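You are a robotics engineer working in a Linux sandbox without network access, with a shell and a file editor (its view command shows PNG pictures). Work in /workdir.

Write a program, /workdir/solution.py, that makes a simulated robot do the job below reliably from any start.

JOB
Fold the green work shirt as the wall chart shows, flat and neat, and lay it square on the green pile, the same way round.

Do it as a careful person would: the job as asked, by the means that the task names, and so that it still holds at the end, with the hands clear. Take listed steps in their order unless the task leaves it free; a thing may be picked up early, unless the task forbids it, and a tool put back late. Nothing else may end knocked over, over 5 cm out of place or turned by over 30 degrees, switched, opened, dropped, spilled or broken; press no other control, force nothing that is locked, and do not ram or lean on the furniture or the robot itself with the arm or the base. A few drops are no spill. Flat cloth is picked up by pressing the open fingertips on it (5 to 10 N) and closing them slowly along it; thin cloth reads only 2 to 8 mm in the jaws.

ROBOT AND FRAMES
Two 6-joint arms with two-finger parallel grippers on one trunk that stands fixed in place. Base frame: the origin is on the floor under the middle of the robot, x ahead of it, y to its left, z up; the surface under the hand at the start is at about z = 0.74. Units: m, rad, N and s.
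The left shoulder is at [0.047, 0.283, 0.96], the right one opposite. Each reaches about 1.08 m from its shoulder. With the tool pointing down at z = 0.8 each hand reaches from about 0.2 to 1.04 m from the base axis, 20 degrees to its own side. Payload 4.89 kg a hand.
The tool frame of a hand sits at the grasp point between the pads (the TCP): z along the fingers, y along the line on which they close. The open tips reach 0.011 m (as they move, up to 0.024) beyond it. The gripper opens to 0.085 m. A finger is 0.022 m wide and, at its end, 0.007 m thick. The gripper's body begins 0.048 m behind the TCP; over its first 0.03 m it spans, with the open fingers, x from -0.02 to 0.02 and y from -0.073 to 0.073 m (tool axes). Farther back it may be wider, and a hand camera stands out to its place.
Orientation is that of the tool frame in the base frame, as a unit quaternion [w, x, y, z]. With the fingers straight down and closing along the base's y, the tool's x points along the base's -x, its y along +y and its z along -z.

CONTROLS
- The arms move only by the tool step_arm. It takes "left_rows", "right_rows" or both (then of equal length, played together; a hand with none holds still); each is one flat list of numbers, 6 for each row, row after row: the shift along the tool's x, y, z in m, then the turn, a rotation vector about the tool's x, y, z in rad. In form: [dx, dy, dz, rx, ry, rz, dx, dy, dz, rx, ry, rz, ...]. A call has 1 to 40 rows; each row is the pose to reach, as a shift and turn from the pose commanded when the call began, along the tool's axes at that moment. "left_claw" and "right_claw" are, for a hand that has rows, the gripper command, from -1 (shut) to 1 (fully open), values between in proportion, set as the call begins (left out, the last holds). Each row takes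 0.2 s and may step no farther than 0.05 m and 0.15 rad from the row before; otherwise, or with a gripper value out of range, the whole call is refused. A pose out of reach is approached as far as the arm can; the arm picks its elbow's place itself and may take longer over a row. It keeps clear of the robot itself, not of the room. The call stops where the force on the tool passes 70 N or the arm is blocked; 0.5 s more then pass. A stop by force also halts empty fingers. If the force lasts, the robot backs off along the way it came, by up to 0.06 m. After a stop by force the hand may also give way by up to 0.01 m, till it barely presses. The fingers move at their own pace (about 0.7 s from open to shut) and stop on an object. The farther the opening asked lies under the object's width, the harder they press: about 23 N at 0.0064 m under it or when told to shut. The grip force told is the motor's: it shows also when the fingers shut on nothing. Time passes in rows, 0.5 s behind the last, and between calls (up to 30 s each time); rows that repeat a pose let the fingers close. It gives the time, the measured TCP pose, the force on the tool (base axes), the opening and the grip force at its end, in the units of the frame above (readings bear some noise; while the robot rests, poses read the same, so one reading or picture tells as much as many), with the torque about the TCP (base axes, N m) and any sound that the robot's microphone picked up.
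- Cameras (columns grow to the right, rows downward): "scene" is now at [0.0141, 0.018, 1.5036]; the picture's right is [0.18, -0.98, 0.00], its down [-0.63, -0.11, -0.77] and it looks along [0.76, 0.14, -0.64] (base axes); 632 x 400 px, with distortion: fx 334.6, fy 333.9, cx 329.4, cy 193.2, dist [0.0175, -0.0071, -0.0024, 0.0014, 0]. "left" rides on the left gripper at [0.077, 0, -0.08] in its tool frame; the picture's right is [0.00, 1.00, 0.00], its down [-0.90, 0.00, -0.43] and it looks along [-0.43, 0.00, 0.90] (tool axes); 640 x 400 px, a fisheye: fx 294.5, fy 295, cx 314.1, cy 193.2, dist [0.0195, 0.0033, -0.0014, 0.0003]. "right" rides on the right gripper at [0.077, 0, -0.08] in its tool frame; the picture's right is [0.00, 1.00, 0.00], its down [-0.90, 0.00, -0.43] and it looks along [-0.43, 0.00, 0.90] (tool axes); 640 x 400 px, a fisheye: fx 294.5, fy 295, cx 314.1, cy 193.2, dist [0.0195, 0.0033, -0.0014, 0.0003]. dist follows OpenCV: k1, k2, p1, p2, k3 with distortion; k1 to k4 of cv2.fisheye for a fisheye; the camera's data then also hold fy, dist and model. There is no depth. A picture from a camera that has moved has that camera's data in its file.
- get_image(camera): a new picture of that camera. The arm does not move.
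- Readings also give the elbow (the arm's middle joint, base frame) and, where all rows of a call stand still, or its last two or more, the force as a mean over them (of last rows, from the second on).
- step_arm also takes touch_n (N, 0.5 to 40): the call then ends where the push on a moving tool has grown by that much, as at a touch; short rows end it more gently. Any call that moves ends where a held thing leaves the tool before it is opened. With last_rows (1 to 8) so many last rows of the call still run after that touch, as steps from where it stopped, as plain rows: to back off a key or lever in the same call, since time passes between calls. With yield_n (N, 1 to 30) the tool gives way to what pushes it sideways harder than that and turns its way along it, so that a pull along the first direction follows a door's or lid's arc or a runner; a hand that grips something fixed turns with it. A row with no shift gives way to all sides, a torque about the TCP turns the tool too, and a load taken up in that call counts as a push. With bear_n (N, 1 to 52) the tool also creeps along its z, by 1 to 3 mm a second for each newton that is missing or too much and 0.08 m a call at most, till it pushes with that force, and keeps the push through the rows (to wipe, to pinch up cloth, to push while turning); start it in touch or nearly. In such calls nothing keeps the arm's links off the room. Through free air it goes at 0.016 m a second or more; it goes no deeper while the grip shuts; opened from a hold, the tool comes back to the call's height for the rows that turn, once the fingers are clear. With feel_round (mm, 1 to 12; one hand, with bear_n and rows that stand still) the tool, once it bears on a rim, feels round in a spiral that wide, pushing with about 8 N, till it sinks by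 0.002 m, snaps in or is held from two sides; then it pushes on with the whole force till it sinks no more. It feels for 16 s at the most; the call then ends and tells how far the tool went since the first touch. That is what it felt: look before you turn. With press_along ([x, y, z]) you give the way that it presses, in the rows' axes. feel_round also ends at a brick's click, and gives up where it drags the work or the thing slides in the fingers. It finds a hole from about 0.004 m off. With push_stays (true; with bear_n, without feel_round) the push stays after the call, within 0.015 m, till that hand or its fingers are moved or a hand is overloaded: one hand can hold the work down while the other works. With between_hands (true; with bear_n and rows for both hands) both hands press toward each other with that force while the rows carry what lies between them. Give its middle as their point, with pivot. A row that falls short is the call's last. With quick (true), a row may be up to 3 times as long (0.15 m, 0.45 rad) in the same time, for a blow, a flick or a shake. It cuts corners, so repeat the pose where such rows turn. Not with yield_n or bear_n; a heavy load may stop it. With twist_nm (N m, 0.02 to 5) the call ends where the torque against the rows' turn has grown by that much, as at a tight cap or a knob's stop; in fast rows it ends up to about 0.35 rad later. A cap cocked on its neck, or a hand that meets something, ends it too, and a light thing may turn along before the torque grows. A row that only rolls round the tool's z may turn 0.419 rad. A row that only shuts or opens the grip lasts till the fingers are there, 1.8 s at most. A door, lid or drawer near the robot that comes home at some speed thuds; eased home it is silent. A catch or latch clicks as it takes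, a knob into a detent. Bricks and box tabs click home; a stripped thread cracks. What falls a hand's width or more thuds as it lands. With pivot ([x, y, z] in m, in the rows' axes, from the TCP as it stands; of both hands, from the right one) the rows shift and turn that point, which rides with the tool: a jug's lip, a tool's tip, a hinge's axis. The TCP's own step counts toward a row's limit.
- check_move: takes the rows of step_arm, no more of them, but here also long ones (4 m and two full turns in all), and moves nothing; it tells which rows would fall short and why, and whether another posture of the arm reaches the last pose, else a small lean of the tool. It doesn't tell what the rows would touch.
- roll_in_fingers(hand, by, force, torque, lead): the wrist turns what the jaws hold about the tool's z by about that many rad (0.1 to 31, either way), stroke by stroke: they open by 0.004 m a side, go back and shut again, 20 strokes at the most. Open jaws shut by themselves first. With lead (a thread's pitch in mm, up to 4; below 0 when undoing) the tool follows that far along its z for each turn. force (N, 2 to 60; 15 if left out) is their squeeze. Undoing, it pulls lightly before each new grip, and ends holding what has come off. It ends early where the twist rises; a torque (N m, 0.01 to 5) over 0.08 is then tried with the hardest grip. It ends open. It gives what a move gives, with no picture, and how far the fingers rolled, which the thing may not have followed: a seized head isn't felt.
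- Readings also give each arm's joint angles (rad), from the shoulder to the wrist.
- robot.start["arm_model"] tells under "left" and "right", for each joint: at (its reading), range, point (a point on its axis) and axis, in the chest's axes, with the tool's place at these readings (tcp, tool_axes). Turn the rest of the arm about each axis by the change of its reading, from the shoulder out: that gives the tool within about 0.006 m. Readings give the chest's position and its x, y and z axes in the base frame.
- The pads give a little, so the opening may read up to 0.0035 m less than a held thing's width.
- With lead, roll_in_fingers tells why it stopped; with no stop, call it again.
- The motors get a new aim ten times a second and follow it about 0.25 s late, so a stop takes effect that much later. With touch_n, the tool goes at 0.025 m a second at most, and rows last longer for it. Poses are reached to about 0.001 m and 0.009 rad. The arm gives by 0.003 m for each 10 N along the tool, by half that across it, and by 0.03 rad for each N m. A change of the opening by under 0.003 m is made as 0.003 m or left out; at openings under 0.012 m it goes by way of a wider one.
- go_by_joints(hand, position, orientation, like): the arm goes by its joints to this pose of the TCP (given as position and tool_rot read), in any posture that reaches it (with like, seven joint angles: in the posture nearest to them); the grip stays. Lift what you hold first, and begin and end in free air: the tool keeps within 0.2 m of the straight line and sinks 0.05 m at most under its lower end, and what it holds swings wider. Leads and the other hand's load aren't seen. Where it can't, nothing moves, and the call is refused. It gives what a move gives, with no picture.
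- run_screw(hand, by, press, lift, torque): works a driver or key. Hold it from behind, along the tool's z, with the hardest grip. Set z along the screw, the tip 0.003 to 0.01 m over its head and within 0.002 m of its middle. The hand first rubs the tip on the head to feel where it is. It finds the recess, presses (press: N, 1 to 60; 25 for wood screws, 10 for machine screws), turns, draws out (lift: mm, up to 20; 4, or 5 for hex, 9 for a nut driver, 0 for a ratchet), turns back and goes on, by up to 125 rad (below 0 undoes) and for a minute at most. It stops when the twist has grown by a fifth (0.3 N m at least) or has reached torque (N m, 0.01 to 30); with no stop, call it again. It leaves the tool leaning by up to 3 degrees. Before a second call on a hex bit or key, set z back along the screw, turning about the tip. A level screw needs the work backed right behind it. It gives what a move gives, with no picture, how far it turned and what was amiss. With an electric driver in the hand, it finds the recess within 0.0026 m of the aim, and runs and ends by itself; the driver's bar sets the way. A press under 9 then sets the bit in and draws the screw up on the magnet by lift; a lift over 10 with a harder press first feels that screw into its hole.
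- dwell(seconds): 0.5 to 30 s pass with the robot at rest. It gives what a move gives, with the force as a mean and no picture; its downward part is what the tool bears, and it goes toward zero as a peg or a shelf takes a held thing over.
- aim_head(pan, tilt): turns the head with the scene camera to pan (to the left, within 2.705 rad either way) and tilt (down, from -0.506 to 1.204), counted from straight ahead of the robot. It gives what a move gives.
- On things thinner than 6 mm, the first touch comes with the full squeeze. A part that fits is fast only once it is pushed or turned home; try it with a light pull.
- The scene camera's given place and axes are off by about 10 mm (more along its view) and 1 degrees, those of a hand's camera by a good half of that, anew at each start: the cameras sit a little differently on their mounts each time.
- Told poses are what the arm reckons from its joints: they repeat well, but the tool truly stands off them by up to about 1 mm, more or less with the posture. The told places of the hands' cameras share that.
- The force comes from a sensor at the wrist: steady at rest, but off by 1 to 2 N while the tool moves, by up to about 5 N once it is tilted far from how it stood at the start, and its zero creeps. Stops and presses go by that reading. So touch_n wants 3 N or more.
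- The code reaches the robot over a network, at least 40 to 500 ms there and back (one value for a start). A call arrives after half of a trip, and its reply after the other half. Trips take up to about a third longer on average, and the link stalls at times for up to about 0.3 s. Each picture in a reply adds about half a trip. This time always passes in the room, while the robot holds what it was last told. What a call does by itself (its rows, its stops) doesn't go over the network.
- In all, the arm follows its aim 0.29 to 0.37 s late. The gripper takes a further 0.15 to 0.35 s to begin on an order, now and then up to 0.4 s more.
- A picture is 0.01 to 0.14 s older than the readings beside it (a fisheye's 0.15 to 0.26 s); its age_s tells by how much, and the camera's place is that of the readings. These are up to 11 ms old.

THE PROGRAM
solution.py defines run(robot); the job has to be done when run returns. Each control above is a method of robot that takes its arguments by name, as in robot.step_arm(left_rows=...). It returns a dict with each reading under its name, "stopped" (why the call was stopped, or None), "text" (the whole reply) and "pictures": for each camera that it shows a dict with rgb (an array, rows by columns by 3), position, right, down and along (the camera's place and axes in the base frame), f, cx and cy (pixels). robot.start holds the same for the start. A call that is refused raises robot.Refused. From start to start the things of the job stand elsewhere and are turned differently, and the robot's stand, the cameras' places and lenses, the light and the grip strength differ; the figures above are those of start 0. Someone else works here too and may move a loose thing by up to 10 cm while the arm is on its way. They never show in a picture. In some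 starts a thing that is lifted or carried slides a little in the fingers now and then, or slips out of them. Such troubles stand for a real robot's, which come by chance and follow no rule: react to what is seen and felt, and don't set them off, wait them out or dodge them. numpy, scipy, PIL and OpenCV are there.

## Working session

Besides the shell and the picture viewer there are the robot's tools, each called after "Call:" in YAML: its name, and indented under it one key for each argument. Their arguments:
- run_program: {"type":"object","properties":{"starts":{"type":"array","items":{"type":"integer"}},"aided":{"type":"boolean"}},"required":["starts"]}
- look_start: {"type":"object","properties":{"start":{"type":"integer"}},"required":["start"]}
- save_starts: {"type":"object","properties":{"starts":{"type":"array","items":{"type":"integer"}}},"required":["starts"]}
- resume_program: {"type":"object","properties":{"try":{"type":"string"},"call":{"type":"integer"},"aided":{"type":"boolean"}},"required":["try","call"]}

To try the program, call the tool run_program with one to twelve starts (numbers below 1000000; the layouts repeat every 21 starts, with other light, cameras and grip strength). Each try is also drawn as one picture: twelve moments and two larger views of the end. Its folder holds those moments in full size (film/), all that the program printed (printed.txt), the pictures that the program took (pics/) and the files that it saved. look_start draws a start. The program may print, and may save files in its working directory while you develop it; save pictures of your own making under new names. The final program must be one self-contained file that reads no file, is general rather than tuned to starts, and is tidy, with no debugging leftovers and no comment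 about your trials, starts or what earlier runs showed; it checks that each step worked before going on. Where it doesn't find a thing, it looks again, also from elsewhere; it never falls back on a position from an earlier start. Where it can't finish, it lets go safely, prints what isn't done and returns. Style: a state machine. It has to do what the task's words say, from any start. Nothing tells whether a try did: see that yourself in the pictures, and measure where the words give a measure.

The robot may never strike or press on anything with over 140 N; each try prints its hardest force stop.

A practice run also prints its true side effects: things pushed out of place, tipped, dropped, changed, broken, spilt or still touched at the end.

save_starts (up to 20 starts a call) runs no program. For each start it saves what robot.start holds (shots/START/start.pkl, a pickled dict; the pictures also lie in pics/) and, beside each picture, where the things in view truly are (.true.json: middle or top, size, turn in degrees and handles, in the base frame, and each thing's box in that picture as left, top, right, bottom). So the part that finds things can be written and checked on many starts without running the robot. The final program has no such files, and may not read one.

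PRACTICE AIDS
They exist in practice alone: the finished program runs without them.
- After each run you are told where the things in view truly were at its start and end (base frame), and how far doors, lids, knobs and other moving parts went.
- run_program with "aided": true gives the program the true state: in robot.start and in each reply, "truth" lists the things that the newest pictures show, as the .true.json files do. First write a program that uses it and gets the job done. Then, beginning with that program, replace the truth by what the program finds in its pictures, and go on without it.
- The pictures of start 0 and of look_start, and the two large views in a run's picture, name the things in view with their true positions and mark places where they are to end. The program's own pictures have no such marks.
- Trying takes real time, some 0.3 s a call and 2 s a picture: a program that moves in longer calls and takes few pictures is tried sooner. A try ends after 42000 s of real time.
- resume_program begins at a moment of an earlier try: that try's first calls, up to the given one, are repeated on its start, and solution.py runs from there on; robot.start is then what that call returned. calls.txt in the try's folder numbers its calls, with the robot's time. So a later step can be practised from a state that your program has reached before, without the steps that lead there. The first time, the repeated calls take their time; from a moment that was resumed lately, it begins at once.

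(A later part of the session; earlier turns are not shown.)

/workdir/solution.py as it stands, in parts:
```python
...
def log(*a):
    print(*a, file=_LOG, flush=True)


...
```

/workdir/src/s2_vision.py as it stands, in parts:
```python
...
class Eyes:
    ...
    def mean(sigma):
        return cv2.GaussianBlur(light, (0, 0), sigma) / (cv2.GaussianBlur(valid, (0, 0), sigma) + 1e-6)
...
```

```bash
cd /workdir; for d in runs/022_*; do echo $d $(grep '^#' $d/log.txt | tail -1 | grep -o 'wall=[0-9]*') $(grep -c UNLIKE $d/log.txt) $(grep UNLIKE $d/log.txt | sort | uniq -c | tr '\n' ';'); done; grep -v "folded green" runs/022_start107/log.txt | awk '/===== fold_hem_up/{f=1} f' | cut -c1-330
```

```text
runs/022_start105 wall=10420 0
runs/022_start106 wall=10617 2 2 UNLIKE the shirt does not lie square on the pile;
runs/022_start107 wall=6393 1 1 UNLIKE the chest does not lie flat on top;
runs/022_start110 wall=10757 0
runs/022_start111 wall=10971 0
runs/022_start112 wall=10102 0
runs/022_start114 wall=10443 0
runs/022_start116 wall=10368 0
runs/022_start117 wall=10513 0
runs/022_start118 wall=10338 0
runs/022_start121 wall=10124 0
runs/022_start135 wall=11019 3 3 UNLIKE the shirt does not lie square on the pile;
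===== fold_hem_up 106.7
#58 fold_hem_up step_arm rows=11 {'quick': True, 'left_claw': 0.0588235294117645, 'right_claw': 0.0588235294117645} t=110.3 wall=4060 stopped=None
     left [0.4907, -0.1303, 1.1797] F [0.0, 0.2, -0.6] w 0.0451
     right [0.4901, -0.4675, 1.1795] F [0.4, -0.7, -1.0] w 0.0449
     T {'name': 'green work shirt', 'centre': [0.494, -0.32, 0.747], 'corners': [[0.37, 0.036, 0.747], [0.375, -0.614, 0.757], [0.617, -0.593, 0.767], [0.607, 0.036, 0.742]], 'top_z': 0.792, 'own_corners': [[0.45, 0.052, 0.753], [0.528, 0.023, 0.762], [0.435, -0.483, 0.773], [0.55, -0.495, 0.745]], 'lies_open': 0.49, 'neck': [0.
#59 fold_hem_up get_image rows=0 {'camera': 'left'} t=None wall=4062 stopped=None
#60 fold_hem_up get_image rows=0 {'camera': 'right'} t=None wall=4064 stopped=None
#61 fold_hem_up get_image rows=0 {'camera': 'scene'} t=None wall=4065 stopped=None
     pinch {'left': ([0.581, 0.012, 0.745], -0.01), 'right': ([0.403, 0.01, 0.745], -0.01)}
#62 fold_hem_up step_arm rows=9 {'quick': True, 'left_claw': 0.2941176470588234, 'right_claw': 0.2941176470588234} t=114.9 wall=4104 stopped=None
     left [0.5817, 0.012, 0.7644] F [-0.7, 0.2, 4.4] w 0.0557
     right [0.399, 0.01, 0.7653] F [0.5, -0.2, 5.6] w 0.0552
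     T {'name': 'green work shirt', 'centre': [0.494, -0.32, 0.747], 'corners': [[0.37, 0.036, 0.746], [0.375, -0.614, 0.757], [0.617, -0.593, 0.767], [0.608, 0.035, 0.744]], 'top_z': 0.792, 'own_corners': [[0.45, 0.053, 0.75], [0.53, 0.023, 0.763], [0.435, -0.483, 0.773], [0.55, -0.495, 0.745]], 'lies_open': 0.49, 'neck': [0.49
#63 fold_hem_up step_arm rows=6 {'bear_n': 6.5, 'left_claw': -1.0, 'right_claw': -1.0} t=117.4 wall=4249 stopped=None
     left [0.5821, 0.0118, 0.7686] F [-1.1, 0.7, 6.9] w 0.0041
     right [0.3995, 0.0105, 0.7693] F [0.9, 0.0, 9.3] w 0.0096
     T {'name': 'green work shirt', 'centre': [0.494, -0.305, 0.747], 'corners': [[0.374, 0.022, 0.757], [0.377, -0.601, 0.757], [0.62, -0.586, 0.764], [0.603, 0.03, 0.756]], 'top_z': 0.784, 'own_corners': [[0.433, 0.044, 0.742], [0.537, 0.036, 0.772], [0.438, -0.468, 0.772], [0.553, -0.48, 0.745]], 'lies_open': 0.48, 'neck': [0
#64 fold_hem_up step_arm rows=11 {'left_claw': -1.0, 'right_claw': -1.0} t=120.3 wall=4411 stopped=None
     left [0.5925, 0.1391, 1.017] F [-0.5, 0.4, -0.3] w 0.0041
     right [0.3882, 0.1398, 1.0136] F [0.8, 0.6, -0.1] w 0.0077
     T {'name': 'green work shirt', 'centre': [0.484, -0.014, 0.798], 'corners': [[0.369, 0.156, 0.993], [0.363, -0.271, 0.757], [0.61, -0.274, 0.758], [0.609, 0.16, 1.014]], 'top_z': 1.024, 'own_corners': [[0.431, 0.168, 0.987], [0.545, 0.153, 1.018], [0.426, -0.138, 0.772], [0.54, -0.15, 0.745]], 'lies_open': 0.35, 'neck': [0.
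#65 fold_hem_up step_arm rows=10 {'left_claw': -1.0, 'right_claw': -1.0} t=123.2 wall=4574 stopped=None
     left [0.5863, -0.2053, 0.7895] F [-1.2, -0.1, -0.1] w 0.0041
     right [0.3891, -0.205, 0.7846] F [1.8, -0.4, 1.3] w 0.0072
     T {'name': 'green work shirt', 'centre': [0.484, -0.094, 0.752], 'corners': [[0.356, 0.056, 0.752], [0.361, -0.271, 0.755], [0.61, -0.273, 0.759], [0.623, 0.056, 0.763]], 'top_z': 0.802, 'own_corners': [[0.426, -0.163, 0.773], [0.536, -0.207, 0.781], [0.422, -0.143, 0.76], [0.54, -0.151, 0.745]], 'lies_open': 0.28, 'neck': 
===== measure_packet 123.2
#66 measure_packet step_arm rows=8 {'quick': True, 'left_claw': 0.0588235294117645, 'right_claw': 0.0588235294117645} t=126.3 wall=4744 stopped=None
     left [0.6472, -0.2644, 0.8786] F [0.6, -0.3, -0.8] w 0.0449
     right [0.3282, -0.2588, 0.877] F [1.1, 0.1, 0.1] w 0.0451
     T {'name': 'green work shirt', 'centre': [0.484, -0.096, 0.751], 'corners': [[0.356, 0.056, 0.751], [0.36, -0.271, 0.753], [0.612, -0.275, 0.754], [0.623, 0.057, 0.762]], 'top_z': 0.784, 'own_corners': [[0.439, -0.26, 0.749], [0.544, -0.239, 0.75], [0.423, -0.142, 0.761], [0.54, -0.15, 0.745]], 'lies_open': 0.29, 'neck': [0
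#67 measure_packet step_arm rows=8 {'quick': True, 'left_claw': 0.0588235294117645, 'right_claw': 0.0588235294117645} t=128.6 wall=4751 stopped=None
     left [0.5075, -0.0104, 1.1799] F [0.2, -0.1, -0.6] w 0.0449
     right [0.5345, -0.5665, 1.1772] F [0.0, 0.2, 0.3] w 0.0451
#68 measure_packet get_image rows=0 {'camera': 'left'} t=None wall=4753 stopped=None
#69 measure_packet get_image rows=0 {'camera': 'right'} t=None wall=4755 stopped=None
#70 measure_packet get_image rows=0 {'camera': 'scene'} t=None wall=4756 stopped=None
===== fetch_pile 128.6
#71 fetch_pile step_arm rows=4 {'quick': True} t=130.5 wall=4759 stopped=None
     left [0.5003, 0.2067, 1.1829] F [0.8, -0.5, -0.1] w 0.0449
#72 fetch_pile step_arm rows=6 {'quick': True, 'right_claw': 1.0} t=132.4 wall=4761 stopped=None
     right [0.5763, -0.7908, 1.0086] F [1.0, 0.2, 0.3] w 0.0852
#73 fetch_pile step_arm rows=6 {'quick': True, 'right_claw': 1.0} t=134.4 wall=4765 stopped=None
     right [0.6018, -0.9213, 0.7611] F [0.9, 0.1, 0.0] w 0.0852
#74 fetch_pile step_arm rows=7 {} t=136.5 wall=4772 stopped=None
     right [0.5716, -0.791, 0.762] F [1.2, -2.3, 1.6] w 0.0852
#75 fetch_pile step_arm rows=6 {} t=138.4 wall=4783 stopped=None
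     right [0.546, -0.6784, 0.7619] F [0.2, -2.6, 1.0] w 0.0852
#76 fetch_pile step_arm rows=5 {'right_claw': 1.0} t=140.1 wall=4788 stopped=None
     right [0.5527, -0.7076, 0.9233] F [0.4, 0.3, -0.6] w 0.0852
===== measure_packet 140.1
#77 measure_packet step_arm rows=11 {'left_claw': 0.0588235294117645, 'quick': True, 'right_claw': 0.0588235294117645} t=143.0 wall=4794 stopped=None
     left [0.4955, 0.0079, 1.1828] F [0.1, 0.8, 0.0] w 0.0449
     right [0.5034, -0.4432, 1.1837] F [0.5, -1.0, -1.0] w 0.0451
#78 measure_packet get_image rows=0 {'camera': 'left'} t=None wall=4795 stopped=None
#79 measure_packet get_image rows=0 {'camera': 'right'} t=None wall=4797 stopped=None
#80 measure_packet get_image rows=0 {'camera': 'scene'} t=None wall=4799 stopped=None
===== turn_over 143.0
     pinch {'left': ([0.386, -0.248, 0.745], 0.04), 'right': ([0.615, -0.24, 0.745], 0.04)}
#81 turn_over step_arm rows=9 {'quick': True, 'left_claw': 0.7798952790194635, 'right_claw': 0.7798952790194635} t=146.0 wall=4848 stopped=None
     left [0.39, -0.2517, 0.7618] F [-0.5, 2.2, 8.0] w 0.0773
     right [0.6217, -0.2427, 0.7596] F [-2.5, -1.4, 8.6] w 0.0775
     T {'name': 'green work shirt', 'centre': [0.484, -0.096, 0.751], 'corners': [[0.356, 0.056, 0.751], [0.36, -0.271, 0.753], [0.612, -0.275, 0.753], [0.623, 0.056, 0.762]], 'top_z': 0.779, 'own_corners': [[0.439, -0.261, 0.746], [0.544, -0.239, 0.749], [0.422, -0.143, 0.76], [0.54, -0.15, 0.745]], 'lies_open': 0.29, 'neck': [
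#82 turn_over step_arm rows=8 {'bear_n': 6.5, 'left_claw': -1.0, 'right_claw': -1.0} t=148.4 wall=5034 stopped=None
     left [0.3924, -0.2524, 0.7715] F [-0.1, 1.7, 13.1] w 0.0144
     right [0.6246, -0.2419, 0.7669] F [1.4, 0.5, 6.4] w 0.0029
     T {'name': 'green work shirt', 'centre': [0.48, -0.116, 0.751], 'corners': [[0.351, 0.036, 0.754], [0.352, -0.26, 0.747], [0.608, -0.276, 0.755], [0.618, 0.033, 0.766]], 'top_z': 0.778, 'own_corners': [[0.428, -0.268, 0.77], [0.541, -0.253, 0.749], [0.42, -0.165, 0.759], [0.536, -0.167, 0.745]], 'lies_open': 0.27, 'neck': [
#83 turn_over step_arm rows=6 {'bear_n': 6.5, 'left_claw': -1.0, 'right_claw': -1.0} t=150.3 wall=5201 stopped=None
     left [0.3927, -0.2523, 0.7738] F [-1.4, 1.5, 7.7] w 0.0101
     right [0.6249, -0.242, 0.7669] F [1.3, 1.0, 7.1] w 0.0029
     T {'name': 'green work shirt', 'centre': [0.48, -0.116, 0.751], 'corners': [[0.351, 0.035, 0.754], [0.353, -0.26, 0.749], [0.608, -0.277, 0.755], [0.617, 0.033, 0.767]], 'top_z': 0.777, 'own_corners': [[0.431, -0.267, 0.772], [0.541, -0.253, 0.749], [0.42, -0.165, 0.759], [0.536, -0.167, 0.745]], 'lies_open': 0.27, 'neck': 
#84 turn_over step_arm rows=10 {'quick': True, 'left_claw': -1.0, 'right_claw': -1.0} t=153.1 wall=5415 stopped=None
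     left [0.3595, -0.0447, 1.1518] F [1.1, 0.0, -1.6] w 0.0084
     right [0.5823, -0.0753, 1.1539] F [0.4, -0.1, -0.1] w 0.0029
     T {'name': 'green work shirt', 'centre': [0.42, -0.085, 0.977], 'corners': [[0.297, -0.083, 0.986], [0.51, -0.194, 0.88], [0.588, -0.073, 1.119], [0.333, -0.016, 1.061]], 'top_z': 1.155, 'own_corners': [[0.404, -0.063, 1.154], [0.562, -0.132, 1.069], [0.389, -0.047, 1.025], [0.414, -0.128, 1.004]], 'lies_open': 0.1, 'neck':
#85 turn_over step_arm rows=9 {'left_claw': -1.0, 'right_claw': -1.0} t=155.9 wall=5584 stopped=None
     left [0.2915, -0.2974, 1.1459] F [0.6, -0.3, -1.2] w 0.0079
     right [0.4371, -0.4717, 1.1485] F [0.7, 0.3, -0.5] w 0.0029
     T {'name': 'green work shirt', 'centre': [0.347, -0.349, 0.97], 'corners': [[0.227, -0.287, 0.973], [0.399, -0.5, 1.039], [0.452, -0.452, 0.888], [0.305, -0.236, 0.857]], 'top_z': 1.152, 'own_corners': [[0.309, -0.342, 1.149], [0.392, -0.492, 1.052], [0.334, -0.31, 1.023], [0.317, -0.381, 0.986]], 'lies_open': 0.09, 'neck':
#86 turn_over step_arm rows=9 {'quick': True, 'left_claw': -1.0, 'right_claw': -1.0} t=158.3 wall=5808 stopped=None
     left [0.2638, -0.4719, 1.1096] F [3.8, 1.0, -1.5] w 0.0077
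     right [0.3, -0.711, 1.1232] F [0.4, 0.3, -0.4] w 0.0029
     T {'name': 'green work shirt', 'centre': [0.26, -0.555, 0.948], 'corners': [[0.196, -0.466, 0.962], [0.263, -0.731, 1.009], [0.303, -0.71, 1.068], [0.255, -0.438, 0.831]], 'top_z': 1.129, 'own_corners': [[0.261, -0.519, 1.129], [0.257, -0.721, 1.023], [0.266, -0.513, 0.999], [0.22, -0.571, 0.968]], 'lies_open': 0.09, 'neck'
#87 turn_over step_arm rows=7 {'left_claw': -1.0, 'right_claw': -1.0} t=160.5 wall=5992 stopped=None
     left [0.4359, -0.4235, 0.9922] F [2.6, 0.3, -0.6] w 0.0077
     right [0.4869, -0.662, 0.9952] F [0.0, -0.9, 0.3] w 0.0029
     T {'name': 'green work shirt', 'centre': [0.382, -0.522, 0.842], 'corners': [[0.27, -0.429, 0.771], [0.302, -0.663, 0.773], [0.484, -0.661, 0.977], [0.451, -0.41, 0.914]], 'top_z': 1.001, 'own_corners': [[0.431, -0.471, 1.001], [0.436, -0.682, 0.906], [0.426, -0.476, 0.857], [0.358, -0.525, 0.861]], 'lies_open': 0.16, 'neck
#88 turn_over step_arm rows=7 {'left_claw': -1.0, 'right_claw': -1.0} t=162.9 wall=6201 stopped=None
     left [0.5859, -0.3806, 0.8295] F [2.3, 0.3, 0.1] w 0.0077
     right [0.6446, -0.6195, 0.8307] F [0.5, 0.1, 0.8] w 0.0029
     T {'name': 'green work shirt', 'centre': [0.449, -0.503, 0.796], 'corners': [[0.296, -0.421, 0.792], [0.359, -0.675, 0.8], [0.634, -0.62, 0.816], [0.582, -0.369, 0.802]], 'top_z': 0.848, 'own_corners': [[0.595, -0.422, 0.848], [0.579, -0.674, 0.8], [0.485, -0.463, 0.788], [0.451, -0.498, 0.814]], 'lies_open': 0.26, 'neck': 
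===== draw_collar 162.9
#89 draw_collar step_arm rows=7 {'quick': True, 'left_claw': 0.0588235294117645, 'right_claw': 0.0588235294117645} t=165.9 wall=6382 stopped=None
     left [0.6117, -0.3088, 0.9569] F [1.3, 0.0, -0.2] w 0.0456
     right [0.6835, -0.6251, 0.9578] F [0.8, -0.3, 0.6] w 0.0449
     T {'name': 'green work shirt', 'centre': [0.449, -0.504, 0.794], 'corners': [[0.295, -0.421, 0.791], [0.359, -0.676, 0.8], [0.631, -0.624, 0.789], [0.61, -0.372, 0.791]], 'top_z': 0.84, 'own_corners': [[0.624, -0.433, 0.816], [0.571, -0.677, 0.772], [0.485, -0.464, 0.788], [0.45, -0.499, 0.813]], 'lies_open': 0.27, 'neck': 
#90 draw_collar step_arm rows=7 {'quick': True, 'left_claw': 0.0588235294117645, 'right_claw': 0.0588235294117645} t=168.0 wall=6387 stopped=None
     left [0.4578, -0.2252, 1.1822] F [0.7, 0.3, -0.2] w 0.0456
     right [0.5098, -0.5295, 1.1825] F [0.3, -0.8, 0.3] w 0.0449
#91 draw_collar get_image rows=0 {'camera': 'left'} t=None wall=6389 stopped=None
#92 draw_collar get_image rows=0 {'camera': 'right'} t=None wall=6391 stopped=None
#93 draw_collar get_image rows=0 {'camera': 'scene'} t=None wall=6393 stopped=None
UNLIKE the chest does not lie flat on top
Traceback (most recent call last):
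  File "solution.py", line 1627, in g
    return f(self)
  File "solution.py", line 1314, in draw_collar
    along = heading(gear.angle_near(pile.angle))
                    ^^^^^^^^^^^^^^^
AttributeError: 'NoneType' object has no attribute 'angle_near'
```

View /workdir/runs/022_start107/film.png

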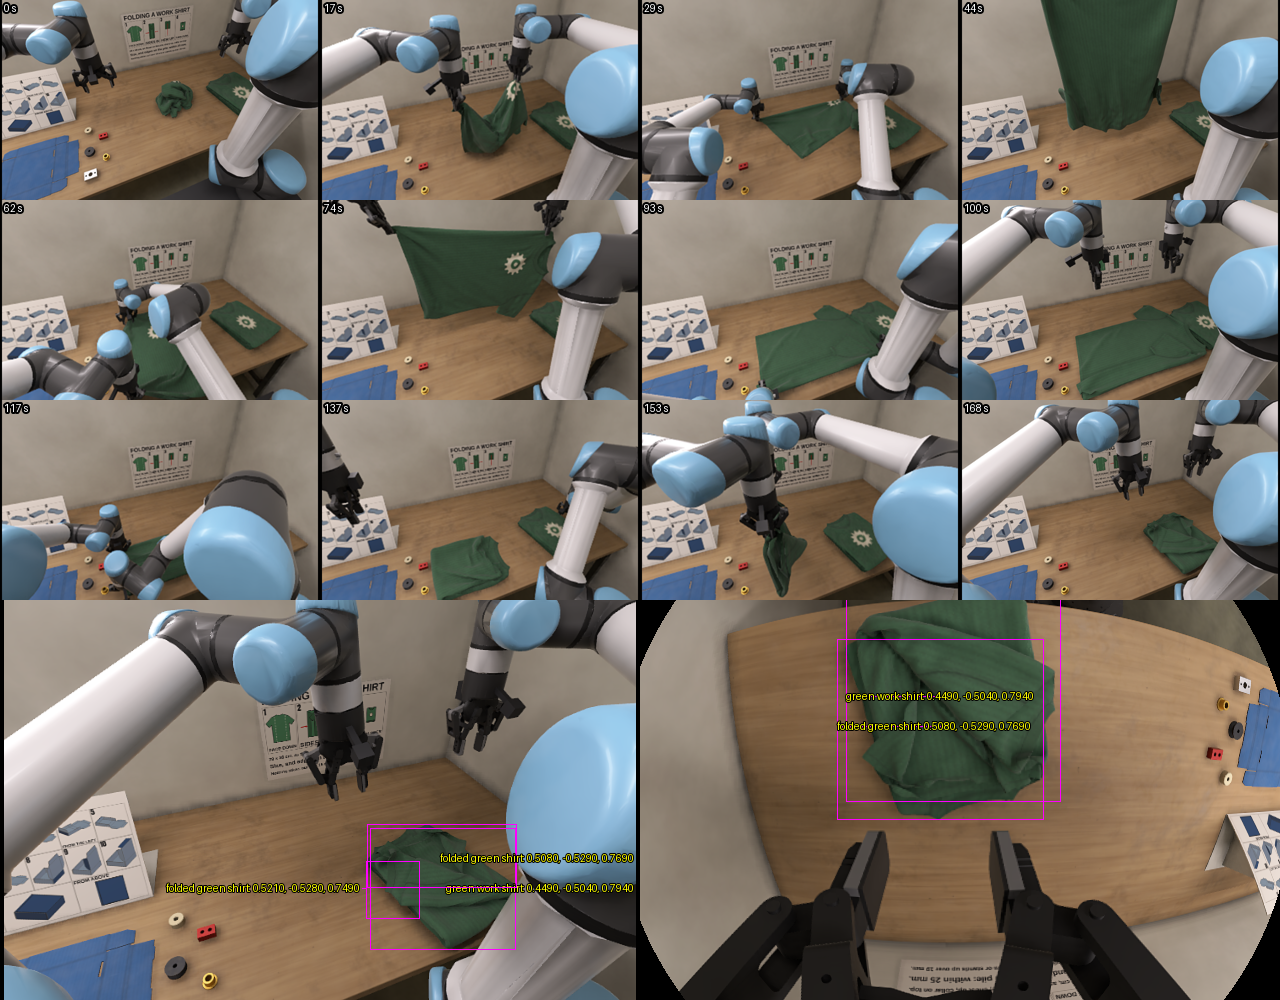

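```bash
cd /workdir/dev; cat > end.py <<'EOF'
"""end.py prefix [v]: the shirt in the true frame of the pile's top shirt, after each late state (v: each call)"""
import sys,re,glob,numpy as np
def parse(d):
    out=[]
    for l in open(d+'/log.txt'):
        m=re.match(r'#(\d+) (\S+) (\S+) rows=(\d+) (\{.*\}) t=(\S+) wall=(\d+)',l)
        if m: out.append(dict(n=int(m[1]),st=m[2],what=m[3],rows=int(m[4]),arg=m[5],t=m[6],wall=int(m[7]),H={},P=[],T=None,X=[])); continue
        s=l.strip()
        m=re.match(r'(left|right) (\[.*?\]) F (\[.*?\]) w (\S+)',s)
        if m: out[-1]['H'][m[1]]=(np.array(eval(m[2])),np.array(eval(m[3])),float(m[4]))
        elif s.startswith("T {'name': 'green work"): out[-1]['T']=eval(s[2:])
        elif s.startswith("T {'name': 'folded"): out[-1]['P'].append(eval(s[2:]))
        elif out: out[-1]['X'].append(s)
    last=None
    for c in out: c['new']=c['T'] is not None; last=c['T']=c['T'] or last
    return out
def frame(P):
    p=max(P,key=lambda t:t['centre'][2]); a=np.radians(p['yaw']+90)
    return np.array(p['centre'][:2]),np.array([[np.cos(a),np.sin(a)],[-np.sin(a),np.cos(a)]])
def line(T,c,A):
    C=(np.array(T['corners'])[:,:2]-c)@A.T; C=C[np.lexsort((C[:,1],C[:,0]>0))]; O=(np.array(T['own_corners'])[:,:2]-c)@A.T; N=(np.array(T['neck'][:2])-c)@A.T
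    f=lambda v:' '.join('%4.0f'%(x*1000) for x in np.ravel(v))
    return f"fold R {f(C[0])} L {f(C[1])} | sh R {f(C[2])} L {f(C[3])} | neck {f(N)} z{f(T['neck'][2]-.779)} | hem {f(O[0])}, {f(O[1])} | top {f(T['top_z']-.779)} open {T['lies_open']}"
if __name__=='__main__':
  for d in sorted(glob.glob(f'/workdir/runs/{sys.argv[1]}*')):
    L=parse(d); print(d.split('/')[-1]); V=len(sys.argv)>2
    for i,c in enumerate(L):
        if c['st'] not in('turn_over','draw_collar','check','smooth_chest','look_over','x_shoulders','x_last','return_pile'): continue
        before=[k['P'] for k in L[:i+1] if k['P'] and max(t['centre'][2] for t in k['P'])>.76]; after=[k['P'] for k in L[i:] if k['P'] and max(t['centre'][2] for t in k['P'])>.76]
        if not before and not after: continue
        ce,A=frame((after or before[::-1])[0])
        if V and c['what']=='step_arm' and c['st'] in sys.argv[2]: print('  ',c['n'],c['st'][:6],line(c['T'],ce,A),*['%s %s z%.3f F%s w%s'%(h[0],((q[:2]-ce)@A.T).round(3),q[2]-.779,np.r_[A@F[:2],F[2]].round(1),w) for h,(q,F,w) in c['H'].items()])
        if not V and c['P'] and c['st'] in('check','look_over','x_last') and not any(k['P'] and k['st']==c['st'] for k in L[:i]): print('  %-9s'%c['st'],line(c['T'],ce,A))
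EOF
python end.py 022
```

```text
022_start105
  check     fold R -167 -136 L -160  135 | sh R  131 -148 L  132  144 | neck  155   19 z   3 | hem  152   43,  127  -60 | top   40 open 0.28
  look_over fold R -165 -140 L -153  144 | sh R  131 -148 L  130  146 | neck  154   19 z   3 | hem  152   43,  127  -60 | top   35 open 0.28
  x_last    fold R -163 -139 L -159  133 | sh R  132 -148 L  136  146 | neck  159   18 z   2 | hem  154   43,  129  -59 | top   35 open 0.29
022_start106
  check     fold R -174 -134 L -146  131 | sh R  139 -142 L  144  126 | neck  154   -1 z   2 | hem  116   32,  123  -66 | top   47 open 0.27
  look_over fold R -168 -137 L -146  131 | sh R  145 -144 L  144  127 | neck  154   -1 z   2 | hem  115   33,  126  -66 | top   40 open 0.27
  x_last    fold R -165 -138 L -141  131 | sh R  150 -144 L  145  128 | neck  157   -1 z   2 | hem  118   32,  129  -65 | top   40 open 0.28
022_start107
022_start110
  check     fold R -183 -145 L -180  140 | sh R  124 -147 L  131  153 | neck  157   -2 z   2 | hem  124   45,   82 -116 | top   32 open 0.3
  look_over fold R -182 -145 L -181  140 | sh R  124 -148 L  129  156 | neck  156    0 z   2 | hem  123   46,   82 -117 | top   31 open 0.3
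  x_last    fold R -180 -145 L -176  139 | sh R  152 -125 L  140  146 | neck  158    2 z   2 | hem  125   46,   86 -117 | top   31 open 0.3
022_start111
  check     fold R -173 -141 L -173  141 | sh R  154 -124 L  151  134 | neck  159   -0 z   2 | hem  126   50,  111  -68 | top   37 open 0.29
  look_over fold R -172 -144 L -175  136 | sh R  157 -122 L  146  140 | neck  159    2 z   2 | hem  126   52,  111  -67 | top   32 open 0.29
  x_last    fold R -168 -145 L -174  136 | sh R  163 -123 L  152  135 | neck  160    1 z   2 | hem  126   52,  112  -67 | top   32 open 0.29
022_start112
  check     fold R -174 -135 L -166  134 | sh R  136 -133 L  151  130 | neck  155    2 z   2 | hem  150   31,  119  -67 | top   45 open 0.28
  look_over fold R -172 -136 L -166  133 | sh R  139 -136 L  142  138 | neck  148   -6 z   2 | hem  150   29,  121  -73 | top   36 open 0.27
  x_last    fold R -169 -136 L -165  133 | sh R  145 -135 L  149  133 | neck  152   -7 z   2 | hem  151   29,  128  -72 | top   37 open 0.28
022_start114
  check     fold R -171 -133 L -162  148 | sh R  127 -143 L  149  130 | neck  164   -3 z   2 | hem  137   30,  118  -76 | top   40 open 0.28
  look_over fold R -171 -133 L -160  151 | sh R  127 -146 L  149  131 | neck  160   -5 z   2 | hem  138   29,  118  -79 | top   32 open 0.29
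  x_last    fold R -170 -133 L -157  149 | sh R  128 -146 L  151  130 | neck  162   -4 z   2 | hem  138   29,  118  -79 | top   32 open 0.29
022_start116
  check     fold R -180 -141 L -178  146 | sh R  125 -140 L  137  151 | neck  159    9 z   2 | hem  129   29,  123  -92 | top   41 open 0.29
  look_over fold R -177 -143 L -180  144 | sh R  143 -119 L  135  154 | neck  157   10 z   2 | hem  127   29,  123  -90 | top   36 open 0.3
  x_last    fold R -173 -144 L -176  143 | sh R  131 -137 L  137  150 | neck  157   11 z   2 | hem  128   29,  127  -90 | top   36 open 0.29
022_start117
  check     fold R -156 -136 L -144  130 | sh R  147 -124 L  149  143 | neck  150   16 z   2 | hem  127   56,  122  -71 | top   51 open 0.26
  look_over fold R -158 -134 L -144  133 | sh R  146 -126 L  144  146 | neck  150   14 z   2 | hem  123   54,  121  -72 | top   39 open 0.27
  x_last    fold R -153 -133 L -138  135 | sh R  150 -126 L  148  146 | neck  154   13 z   2 | hem  126   54,  122  -71 | top   40 open 0.27
022_start118
  check     fold R -181 -130 L -166  152 | sh R  125 -133 L  141  145 | neck  160   12 z   2 | hem  143   53,  111  -84 | top   41 open 0.29
  look_over fold R -194 -131 L -148  144 | sh R  108 -179 L  140  122 | neck  134  -41 z   2 | hem  136   36,   89 -122 | top   38 open 0.28
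  x_last    fold R -194 -131 L -147  145 | sh R  111 -177 L  140  125 | neck  137  -38 z   3 | hem  138   35,   90 -122 | top   36 open 0.28
022_start121
  check     fold R -187 -116 L -163  154 | sh R  129 -141 L  141  129 | neck  159   -9 z   2 | hem  103   34,   93  -99 | top   46 open 0.28
  look_over fold R -190 -120 L -163  152 | sh R  120 -152 L  145  126 | neck  152  -20 z   2 | hem  104   33,   96 -103 | top   39 open 0.29
  x_last    fold R -186 -119 L -161  153 | sh R  131 -148 L  147  126 | neck  153  -20 z   2 | hem  104   33,   96 -102 | top   38 open 0.29
022_start135
  check     fold R -183 -111 L -170  160 | sh R  131 -113 L  143  152 | neck  148   26 z   2 | hem  132   34,  126  -86 | top   39 open 0.28
  look_over fold R -182 -110 L -167  161 | sh R  132 -116 L  140  157 | neck  148   23 z   2 | hem  134   30,  126  -90 | top   30 open 0.28
  x_last    fold R -179 -109 L -164  162 | sh R  132 -116 L  146  157 | neck  152   22 z   2 | hem  134   29,  129  -89 | top   32 open 0.28
```

```bash
cd /workdir/dev; cat > tp.py <<'EOF'
"""tp.py prefixes: turn_over pinches against the true packet"""
from end import *
for pre in sys.argv[1:]:
  for d in sorted(glob.glob(f'/workdir/runs/{pre}*')):
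    try: L=parse(d)
    except Exception as e: continue
    for i,c in enumerate(L):
        if i+1<len(L) and L[i+1]['st']=='turn_over' and any(x.startswith('pinch') for x in c['X']):
            g=eval([x for x in c['X'] if x.startswith('pinch')][0][6:]); C=np.array(c['T']['corners'])[:,:2]; my=C[:,1].mean()
            F=C[C[:,1]>my]; S=C[C[:,1]<my]; F=F[F[:,0].argsort()]; S=S[S[:,0].argsort()]
            j=max(k for k in range(i+1,min(i+6,len(L))) if 'bear_n' in L[k]['arg']); w=[L[j+1]['H'][h][2] for h in('left','right')]
            w0=[L[j]['H'][h][2] for h in('left','right')]
            ins=[g['left'][0][0]-S[0,0],S[1,0]-g['right'][0][0]]; real=[L[j]['H']['left'][0][0]-S[0,0],S[1,0]-L[j]['H']['right'][0][0]]
            O=np.array(c['T']['own_corners'])[:2,:2]
            print('%-13s'%d.split('/')[-1],'fold w %.3f sh w %.3f'%(F[1,0]-F[0,0],S[1,0]-S[0,0]),'grip w %.3f'%(g['right'][0][0]-g['left'][0][0]),'yaw %5.2f true axis %5.2f fold %5.2f'%(g['left'][1],(S[:,0].mean()-F[:,0].mean())/.33,(F[1,1]-F[0,1])/.26),'inset',np.round(ins,3),'real',np.round(real,3),'w',w0,w,'len',(F[:,1]-S[:,1]).round(3),'hem short',(O[:,1]-S[:,1]).round(3))
EOF
python tp.py 019 021 022
```

```text
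019_start63   fold w 0.265 sh w 0.263 grip w 0.218 yaw  0.00 true axis -0.05 fold -0.03 inset [0.033 0.012] real [0.034 0.01 ] w [0.0082, 0.0085] [0.0068, 0.0075] len [0.335 0.337] hem short [0.038 0.043]Traceback (most recent call last):
  File "/workdir/dev/tp.py", line 11, in <module>
    j=max(k for k in range(i+1,min(i+6,len(L))) if 'bear_n' in L[k]['arg']); w=[L[j+1]['H'][h][2] for h in('left','right')]
ValueError: max() iterable argument is empty
```

```bash
cd /workdir/dev; sed -i "s/            j=max(k for k in range(i+1,min(i+6,len(L))) if 'bear_n' in L\[k\]\['arg'\]); /            j=max([k for k in range(i+1,min(i+6,len(L)-1)) if 'bear_n' in L[k]['arg']] or [0])\n            if not j: continue\n            /" tp.py; python tp.py 019 021 022; python end.py 022_start118 smooth_chest,check,draw_collar | cut -c1-220
```

```text
019_start63   fold w 0.265 sh w 0.263 grip w 0.218 yaw  0.00 true axis -0.05 fold -0.03 inset [0.033 0.012] real [0.034 0.01 ] w [0.0082, 0.0085] [0.0068, 0.0075] len [0.335 0.337] hem short [0.038 0.043]
019_start66   fold w 0.272 sh w 0.290 grip w 0.227 yaw  0.04 true axis  0.04 fold  0.05 inset [0.032 0.031] real [0.032 0.029] w [0.0116, 0.012] [0.0096, 0.0084] len [0.329 0.334] hem short [0.032 0.044]
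019_start78   fold w 0.257 sh w 0.268 grip w 0.218 yaw -0.03 true axis -0.04 fold -0.02 inset [0.03 0.02] real [0.031 0.017] w [0.0085, 0.0085] [0.0082, 0.0082] len [0.338 0.345] hem short [0.038 0.061]
021_start102  fold w 0.268 sh w 0.271 grip w 0.226 yaw  0.02 true axis -0.06 fold  0.00 inset [0.044 0.001] real [ 0.045 -0.003] w [0.0081, 0.0093] [0.0077, 0.0084] len [0.32  0.347] hem short [0.007 0.049]
021_start104  fold w 0.264 sh w 0.277 grip w 0.226 yaw -0.07 true axis -0.02 fold -0.08 inset [0.013 0.038] real [0.013 0.035] w [0.0094, 0.0083] [0.0083, 0.0079] len [0.341 0.332] hem short [0.036 0.034]
021_start85   fold w 0.271 sh w 0.282 grip w 0.232 yaw  0.06 true axis  0.02 fold  0.05 inset [0.043 0.007] real [0.044 0.003] w [0.0076, 0.0118] [0.0068, 0.008] len [0.319 0.34 ] hem short [0.023 0.048]
021_start86   fold w 0.263 sh w 0.242 grip w 0.224 yaw  0.00 true axis  0.01 fold  0.01 inset [0.011 0.007] real [ 0.018 -0.004] w [0.0083, 0.0083] [0.0076, 0.0072] len [0.338 0.329] hem short [0.034 0.029]
021_start89   fold w 0.272 sh w 0.260 grip w 0.232 yaw -0.05 true axis -0.09 fold -0.08 inset [0.028 0.   ] real [ 0.028 -0.003] w [0.009, 0.009] [0.008, 0.0083] len [0.332 0.338] hem short [0.027 0.057]
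021_start92   fold w 0.260 sh w 0.279 grip w 0.221 yaw -0.01 true axis -0.03 fold -0.03 inset [0.029 0.029] real [0.03  0.026] w [0.0088, 0.0079] [0.0077, 0.0079] len [0.336 0.34 ] hem short [0.032 0.101]
021_start93   fold w 0.252 sh w 0.232 grip w 0.212 yaw -0.08 true axis -0.11 fold -0.07 inset [ 0.025 -0.005] real [ 0.025 -0.011] w [0.0056, 0.0081] [0.0052, 0.0078] len [0.308 0.344] hem short [-0.008  0.114]
021_start94   fold w 0.264 sh w 0.284 grip w 0.224 yaw -0.08 true axis -0.10 fold -0.10 inset [0.036 0.024] real [0.038 0.02 ] w [0.0092, 0.0115] [0.0076, 0.0113] len [0.32  0.337] hem short [0.009 0.064]
021_start95   fold w 0.280 sh w 0.277 grip w 0.230 yaw -0.04 true axis -0.07 fold -0.04 inset [0.034 0.013] real [0.033 0.008] w [0.0131, 0.0091] [0.0108, 0.0084] len [0.32  0.336] hem short [0.011 0.057]
021_start96   fold w 0.259 sh w 0.273 grip w 0.227 yaw  0.00 true axis -0.04 fold -0.00 inset [0.04  0.006] real [0.043 0.001] w [0.0075, 0.0093] [0.0069, 0.0084] len [0.315 0.338] hem short [-0.003  0.045]
021_start97   fold w 0.261 sh w 0.266 grip w 0.219 yaw -0.12 true axis -0.18 fold -0.13 inset [0.044 0.003] real [ 0.049 -0.005] w [0.0076, 0.0076] [0.0071, 0.0071] len [0.307 0.325] hem short [0.001 0.041]
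021_start98   fold w 0.268 sh w 0.276 grip w 0.226 yaw  0.02 true axis -0.05 fold -0.02 inset [0.039 0.011] real [0.045 0.002] w [0.0071, 0.0071] [0.006, 0.0068] len [0.316 0.331] hem short [0.012 0.029]
022_start105  fold w 0.254 sh w 0.269 grip w 0.226 yaw  0.10 true axis  0.04 fold  0.07 inset [0.031 0.012] real [0.032 0.01 ] w [0.0079, 0.0083] [0.0076, 0.0076] len [0.326 0.339] hem short [0.02  0.035]
022_start106  fold w 0.255 sh w 0.273 grip w 0.229 yaw  0.00 true axis  0.00 fold  0.01 inset [0.021 0.023] real [0.021 0.019] w [0.0115, 0.0087] [0.0081, 0.0081] len [0.326 0.336] hem short [0.031 0.033]
022_start107  fold w 0.267 sh w 0.252 grip w 0.229 yaw  0.04 true axis -0.01 fold  0.00 inset [ 0.026 -0.003] real [ 0.033 -0.013] w [0.0101, 0.0029] [0.0084, 0.0029] len [0.327 0.332] hem short [0.011 0.036]
022_start110  fold w 0.275 sh w 0.270 grip w 0.228 yaw -0.03 true axis -0.08 fold -0.01 inset [0.037 0.005] real [0.039 0.002] w [0.0088, 0.0088] [0.008, 0.008] len [0.31  0.341] hem short [0.016 0.072]
022_start111  fold w 0.266 sh w 0.261 grip w 0.234 yaw  0.00 true axis -0.03 fold -0.02 inset [0.021 0.006] real [0.021 0.004] w [0.0089, 0.0089] [0.0085, 0.0085] len [0.332 0.343] hem short [0.036 0.054]
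022_start112  fold w 0.258 sh w 0.260 grip w 0.224 yaw  0.04 true axis  0.04 fold  0.03 inset [0.016 0.02 ] real [0.017 0.016] w [0.0108, 0.0079] [0.0104, 0.0076] len [0.336 0.328] hem short [0.028 0.013]
022_start114  fold w 0.276 sh w 0.246 grip w 0.229 yaw -0.01 true axis -0.05 fold -0.03 inset [ 0.022 -0.005] real [ 0.023 -0.008] w [0.0088, 0.0077] [0.008, 0.0068] len [0.326 0.326] hem short [0.028 0.047]
022_start116  fold w 0.279 sh w 0.257 grip w 0.226 yaw  0.08 true axis  0.02 fold  0.06 inset [0.029 0.002] real [ 0.03  -0.003] w [0.0081, 0.0078] [0.0063, 0.007] len [0.322 0.331] hem short [0.024 0.036]
022_start117  fold w 0.268 sh w 0.270 grip w 0.227 yaw  0.15 true axis  0.11 fold  0.14 inset [0.026 0.017] real [0.029 0.011] w [0.0096, 0.0091] [0.0083, 0.0083] len [0.329 0.33 ] hem short [0.041 0.028]
022_start118  fold w 0.275 sh w 0.269 grip w 0.231 yaw -0.04 true axis -0.05 fold -0.05 inset [0.026 0.012] real [0.029 0.006] w [0.0112, 0.0092] [0.01, 0.0085] len [0.333 0.332] hem short [0.039 0.039]
022_start121  fold w 0.270 sh w 0.281 grip w 0.234 yaw  0.00 true axis  0.03 fold  0.03 inset [0.019 0.028] real [0.02  0.025] w [0.0092, 0.0087] [0.0076, 0.0064] len [0.316 0.338] hem short [0.029 0.057]
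022_start135  fold w 0.258 sh w 0.270 grip w 0.224 yaw  0.06 true axis -0.02 fold  0.03 inset [0.043 0.003] real [ 0.043 -0.001] w [0.0125, 0.0067] [0.0095, 0.006] len [0.324 0.326] hem short [0.034 0.021]
022_start118
   78 draw_c fold R -181 -130 L -167  152 | sh R  125 -134 L  146  141 | neck  150   19 z   2 | hem  143   55,  111  -83 | top   41 open 0.28 l [0.152 0.188] z0.175 F[-0.2  0.1  0.7] w0.0447 r [ 0.15  -0.132] z0.174 F[-0
   79 draw_c fold R -181 -130 L -167  152 | sh R  125 -134 L  146  141 | neck  150   19 z   2 | hem  143   55,  111  -83 | top   41 open 0.28 l [-0.012  0.305] z0.404 F[-0.1  0.4  0.3] w0.0447 r [ 0.002 -0.002] z0.403 F[
   83 draw_c fold R -181 -130 L -167  152 | sh R  125 -134 L  146  141 | neck  151   19 z   2 | hem  143   55,  111  -83 | top   41 open 0.28 r [0.147 0.012] z0.018 F[0.8 0.2 6.8] w0.0712
   84 draw_c fold R -181 -130 L -166  152 | sh R  125 -134 L  150  136 | neck  162    9 z   2 | hem  143   54,  111  -84 | top   40 open 0.29 r [0.159 0.002] z0.018 F[-1.8  1.5  5.1] w0.0707
   85 draw_c fold R -181 -130 L -166  152 | sh R  125 -133 L  141  145 | neck  160   12 z   2 | hem  143   53,  111  -84 | top   41 open 0.29 r [0.159 0.002] z0.137 F[1.  0.2 0.5] w0.0705
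   86 check fold R -181 -130 L -166  152 | sh R  125 -133 L  141  145 | neck  160   12 z   2 | hem  143   53,  111  -84 | top   41 open 0.29 l [-0.011  0.306] z0.404 F[-0.4 -0.2 -0.2] w0.0447 r [ 0.001 -0.001] z0.403 F[ 
   90 smooth fold R -181 -130 L -166  152 | sh R  125 -133 L  141  145 | neck  160   12 z   2 | hem  143   53,  111  -84 | top   41 open 0.29 l [0.041 0.834] z0.404 F[ 0.2 -0.1 -0.4] w0.0447
   91 smooth fold R -181 -130 L -163  153 | sh R  125 -133 L  135  148 | neck  159   13 z   2 | hem  142   55,  111  -84 | top   35 open 0.29 r [-0.031  0.109] z0.031 F[-0.1 -0.8  6.8] w0.0452
   92 smooth fold R -181 -130 L -163  153 | sh R  125 -133 L  135  148 | neck  159   13 z   2 | hem  142   55,  111  -84 | top   35 open 0.29 r [-0.031  0.109] z0.030 F[-0.9 -0.8  8.8] w0.0455
   93 smooth fold R -181 -129 L -165  153 | sh R  125 -133 L  136  149 | neck  159   13 z   2 | hem  141   56,  111  -83 | top   37 open 0.29 r [-0.096  0.116] z0.030 F[ 0.2  1.7 11.8] w0.0465
   94 smooth fold R -181 -130 L -165  153 | sh R  125 -133 L  135  149 | neck  158   14 z   2 | hem  141   56,  111  -83 | top   37 open 0.29 r [-0.097  0.116] z0.030 F[-1.1  0.  12.7] w0.0447
   95 smooth fold R -181 -129 L -168  153 | sh R  124 -132 L  142  142 | neck  158   14 z   2 | hem  141   56,  110  -83 | top   38 open 0.29 r [-0.121  0.087] z0.029 F[-1.6  3.7 22.9] w0.0465
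   96 smooth fold R -181 -129 L -168  153 | sh R  124 -132 L  142  142 | neck  158   14 z   2 | hem  141   56,  110  -83 | top   38 open 0.29 r [-0.121  0.088] z0.030 F[ 0.   1.1 13.6] w0.0452
   97 smooth fold R -181 -129 L -167  153 | sh R  124 -132 L  142  142 | neck  158   14 z   2 | hem  141   56,  110  -83 | top   38 open 0.29 r [-0.08   0.088] z0.084 F[ 0.1 -0.7  0.4] w0.044
   98 smooth fold R -176 -123 L -146  154 | sh R  125 -134 L  147  141 | neck  158   13 z   2 | hem  142   56,  111  -83 | top   49 open 0.28 r [0.033 0.09 ] z0.030 F[-5.1 -1.3  8.7] w0.0455
   99 smooth fold R -176 -123 L -145  154 | sh R  125 -134 L  147  141 | neck  158   13 z   2 | hem  142   56,  111  -83 | top   49 open 0.28 r [0.033 0.09 ] z0.029 F[-5.  -0.9  9.9] w0.046
   100 smooth fold R -181 -125 L -155  155 | sh R  125 -133 L  154  128 | neck  159   12 z   2 | hem  142   55,  111  -82 | top   41 open 0.28 r [0.091 0.1  ] z0.030 F[-0.8  2.5 15.9] w0.0452
   101 smooth fold R -181 -125 L -155  155 | sh R  125 -134 L  154  128 | neck  159   12 z   2 | hem  142   55,  111  -82 | top   41 open 0.28 r [0.09 0.1 ] z0.030 F[ 0.1  1.6 12.6] w0.0452
   102 smooth fold R -181 -125 L -155  155 | sh R  125 -133 L  150  140 | neck  159   12 z   2 | hem  142   55,  111  -82 | top   40 open 0.28 r [0.065 0.057] z0.084 F[ 1.1 -0.   0.6] w0.044
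   103 smooth fold R -192 -129 L -144  143 | sh R  107 -173 L  140  123 | neck  134  -41 z   2 | hem  135   37,   87 -120 | top   46 open 0.27 r [-0.028 -0.106] z0.031 F[1.1 5.7 9.8] w0.0455
   104 smooth fold R -192 -129 L -144  143 | sh R  107 -173 L  140  123 | neck  134  -41 z   2 | hem  135   37,   88 -121 | top   46 open 0.27 r [-0.029 -0.106] z0.031 F[1.6 4.3 8.7] w0.0455
   105 smooth fold R -190 -131 L -147  144 | sh R  107 -178 L  140  122 | neck  134  -42 z   2 | hem  136   36,   88 -122 | top   41 open 0.27 r [-0.093 -0.116] z0.030 F[-0.2  2.3 20.9] w0.0465
   106 smooth fold R -190 -131 L -147  144 | sh R  108 -178 L  140  122 | neck  134  -42 z   2 | hem  136   36,   88 -122 | top   40 open 0.27 r [-0.093 -0.116] z0.031 F[-0.4 -1.3 14.2] w0.0455
   107 smooth fold R -193 -130 L -147  145 | sh R  107 -178 L  140  123 | neck  134  -42 z   2 | hem  136   36,   88 -122 | top   39 open 0.28 r [-0.114 -0.095] z0.082 F[ 0.3 -1.   0.5] w0.044
   108 smooth fold R -193 -129 L -146  145 | sh R  107 -178 L  140  122 | neck  134  -42 z   2 | hem  136   36,   88 -122 | top   39 open 0.27 r [-0.119 -0.091] z0.031 F[ 1.1 -1.4 12. ] w0.0445
   109 smooth fold R -192 -130 L -148  144 | sh R  107 -178 L  140  122 | neck  134  -42 z   2 | hem  136   36,   88 -122 | top   39 open 0.27 r [-0.119 -0.091] z0.031 F[ 1.4 -1.6 10.7] w0.0447
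   110 smooth fold R -194 -131 L -148  144 | sh R  107 -176 L  140  122 | neck  134  -42 z   2 | hem  136   36,   89 -122 | top   38 open 0.28 r [ 0.036 -0.087] z0.029 F[-0.6  0.2  6.9] w0.0447
   111 smooth fold R -194 -131 L -148  144 | sh R  107 -176 L  140  122 | neck  134  -42 z   2 | hem  136   36,   89 -122 | top   38 open 0.28 r [ 0.036 -0.087] z0.028 F[-0.8  1.1  9.2] w0.0445
   112 smooth fold R -194 -131 L -148  144 | sh R  110 -177 L  140  122 | neck  134  -42 z   2 | hem  136   36,   89 -123 | top   38 open 0.28 r [ 0.091 -0.097] z0.028 F[-1.8  3.  16.3] w0.0452
   113 smooth fold R -194 -131 L -148  144 | sh R  110 -177 L  140  122 | neck  134  -42 z   2 | hem  136   36,   89 -123 | top   38 open 0.28 r [ 0.091 -0.097] z0.028 F[-0.7  0.6 10.9] w0.0447
   114 smooth fold R -194 -131 L -148  144 | sh R  108 -179 L  140  122 | neck  134  -41 z   2 | hem  136   36,   89 -122 | top   38 open 0.28 r [ 0.09  -0.096] z0.145 F[ 1.2 -0.2 -0.9] w0.044
```

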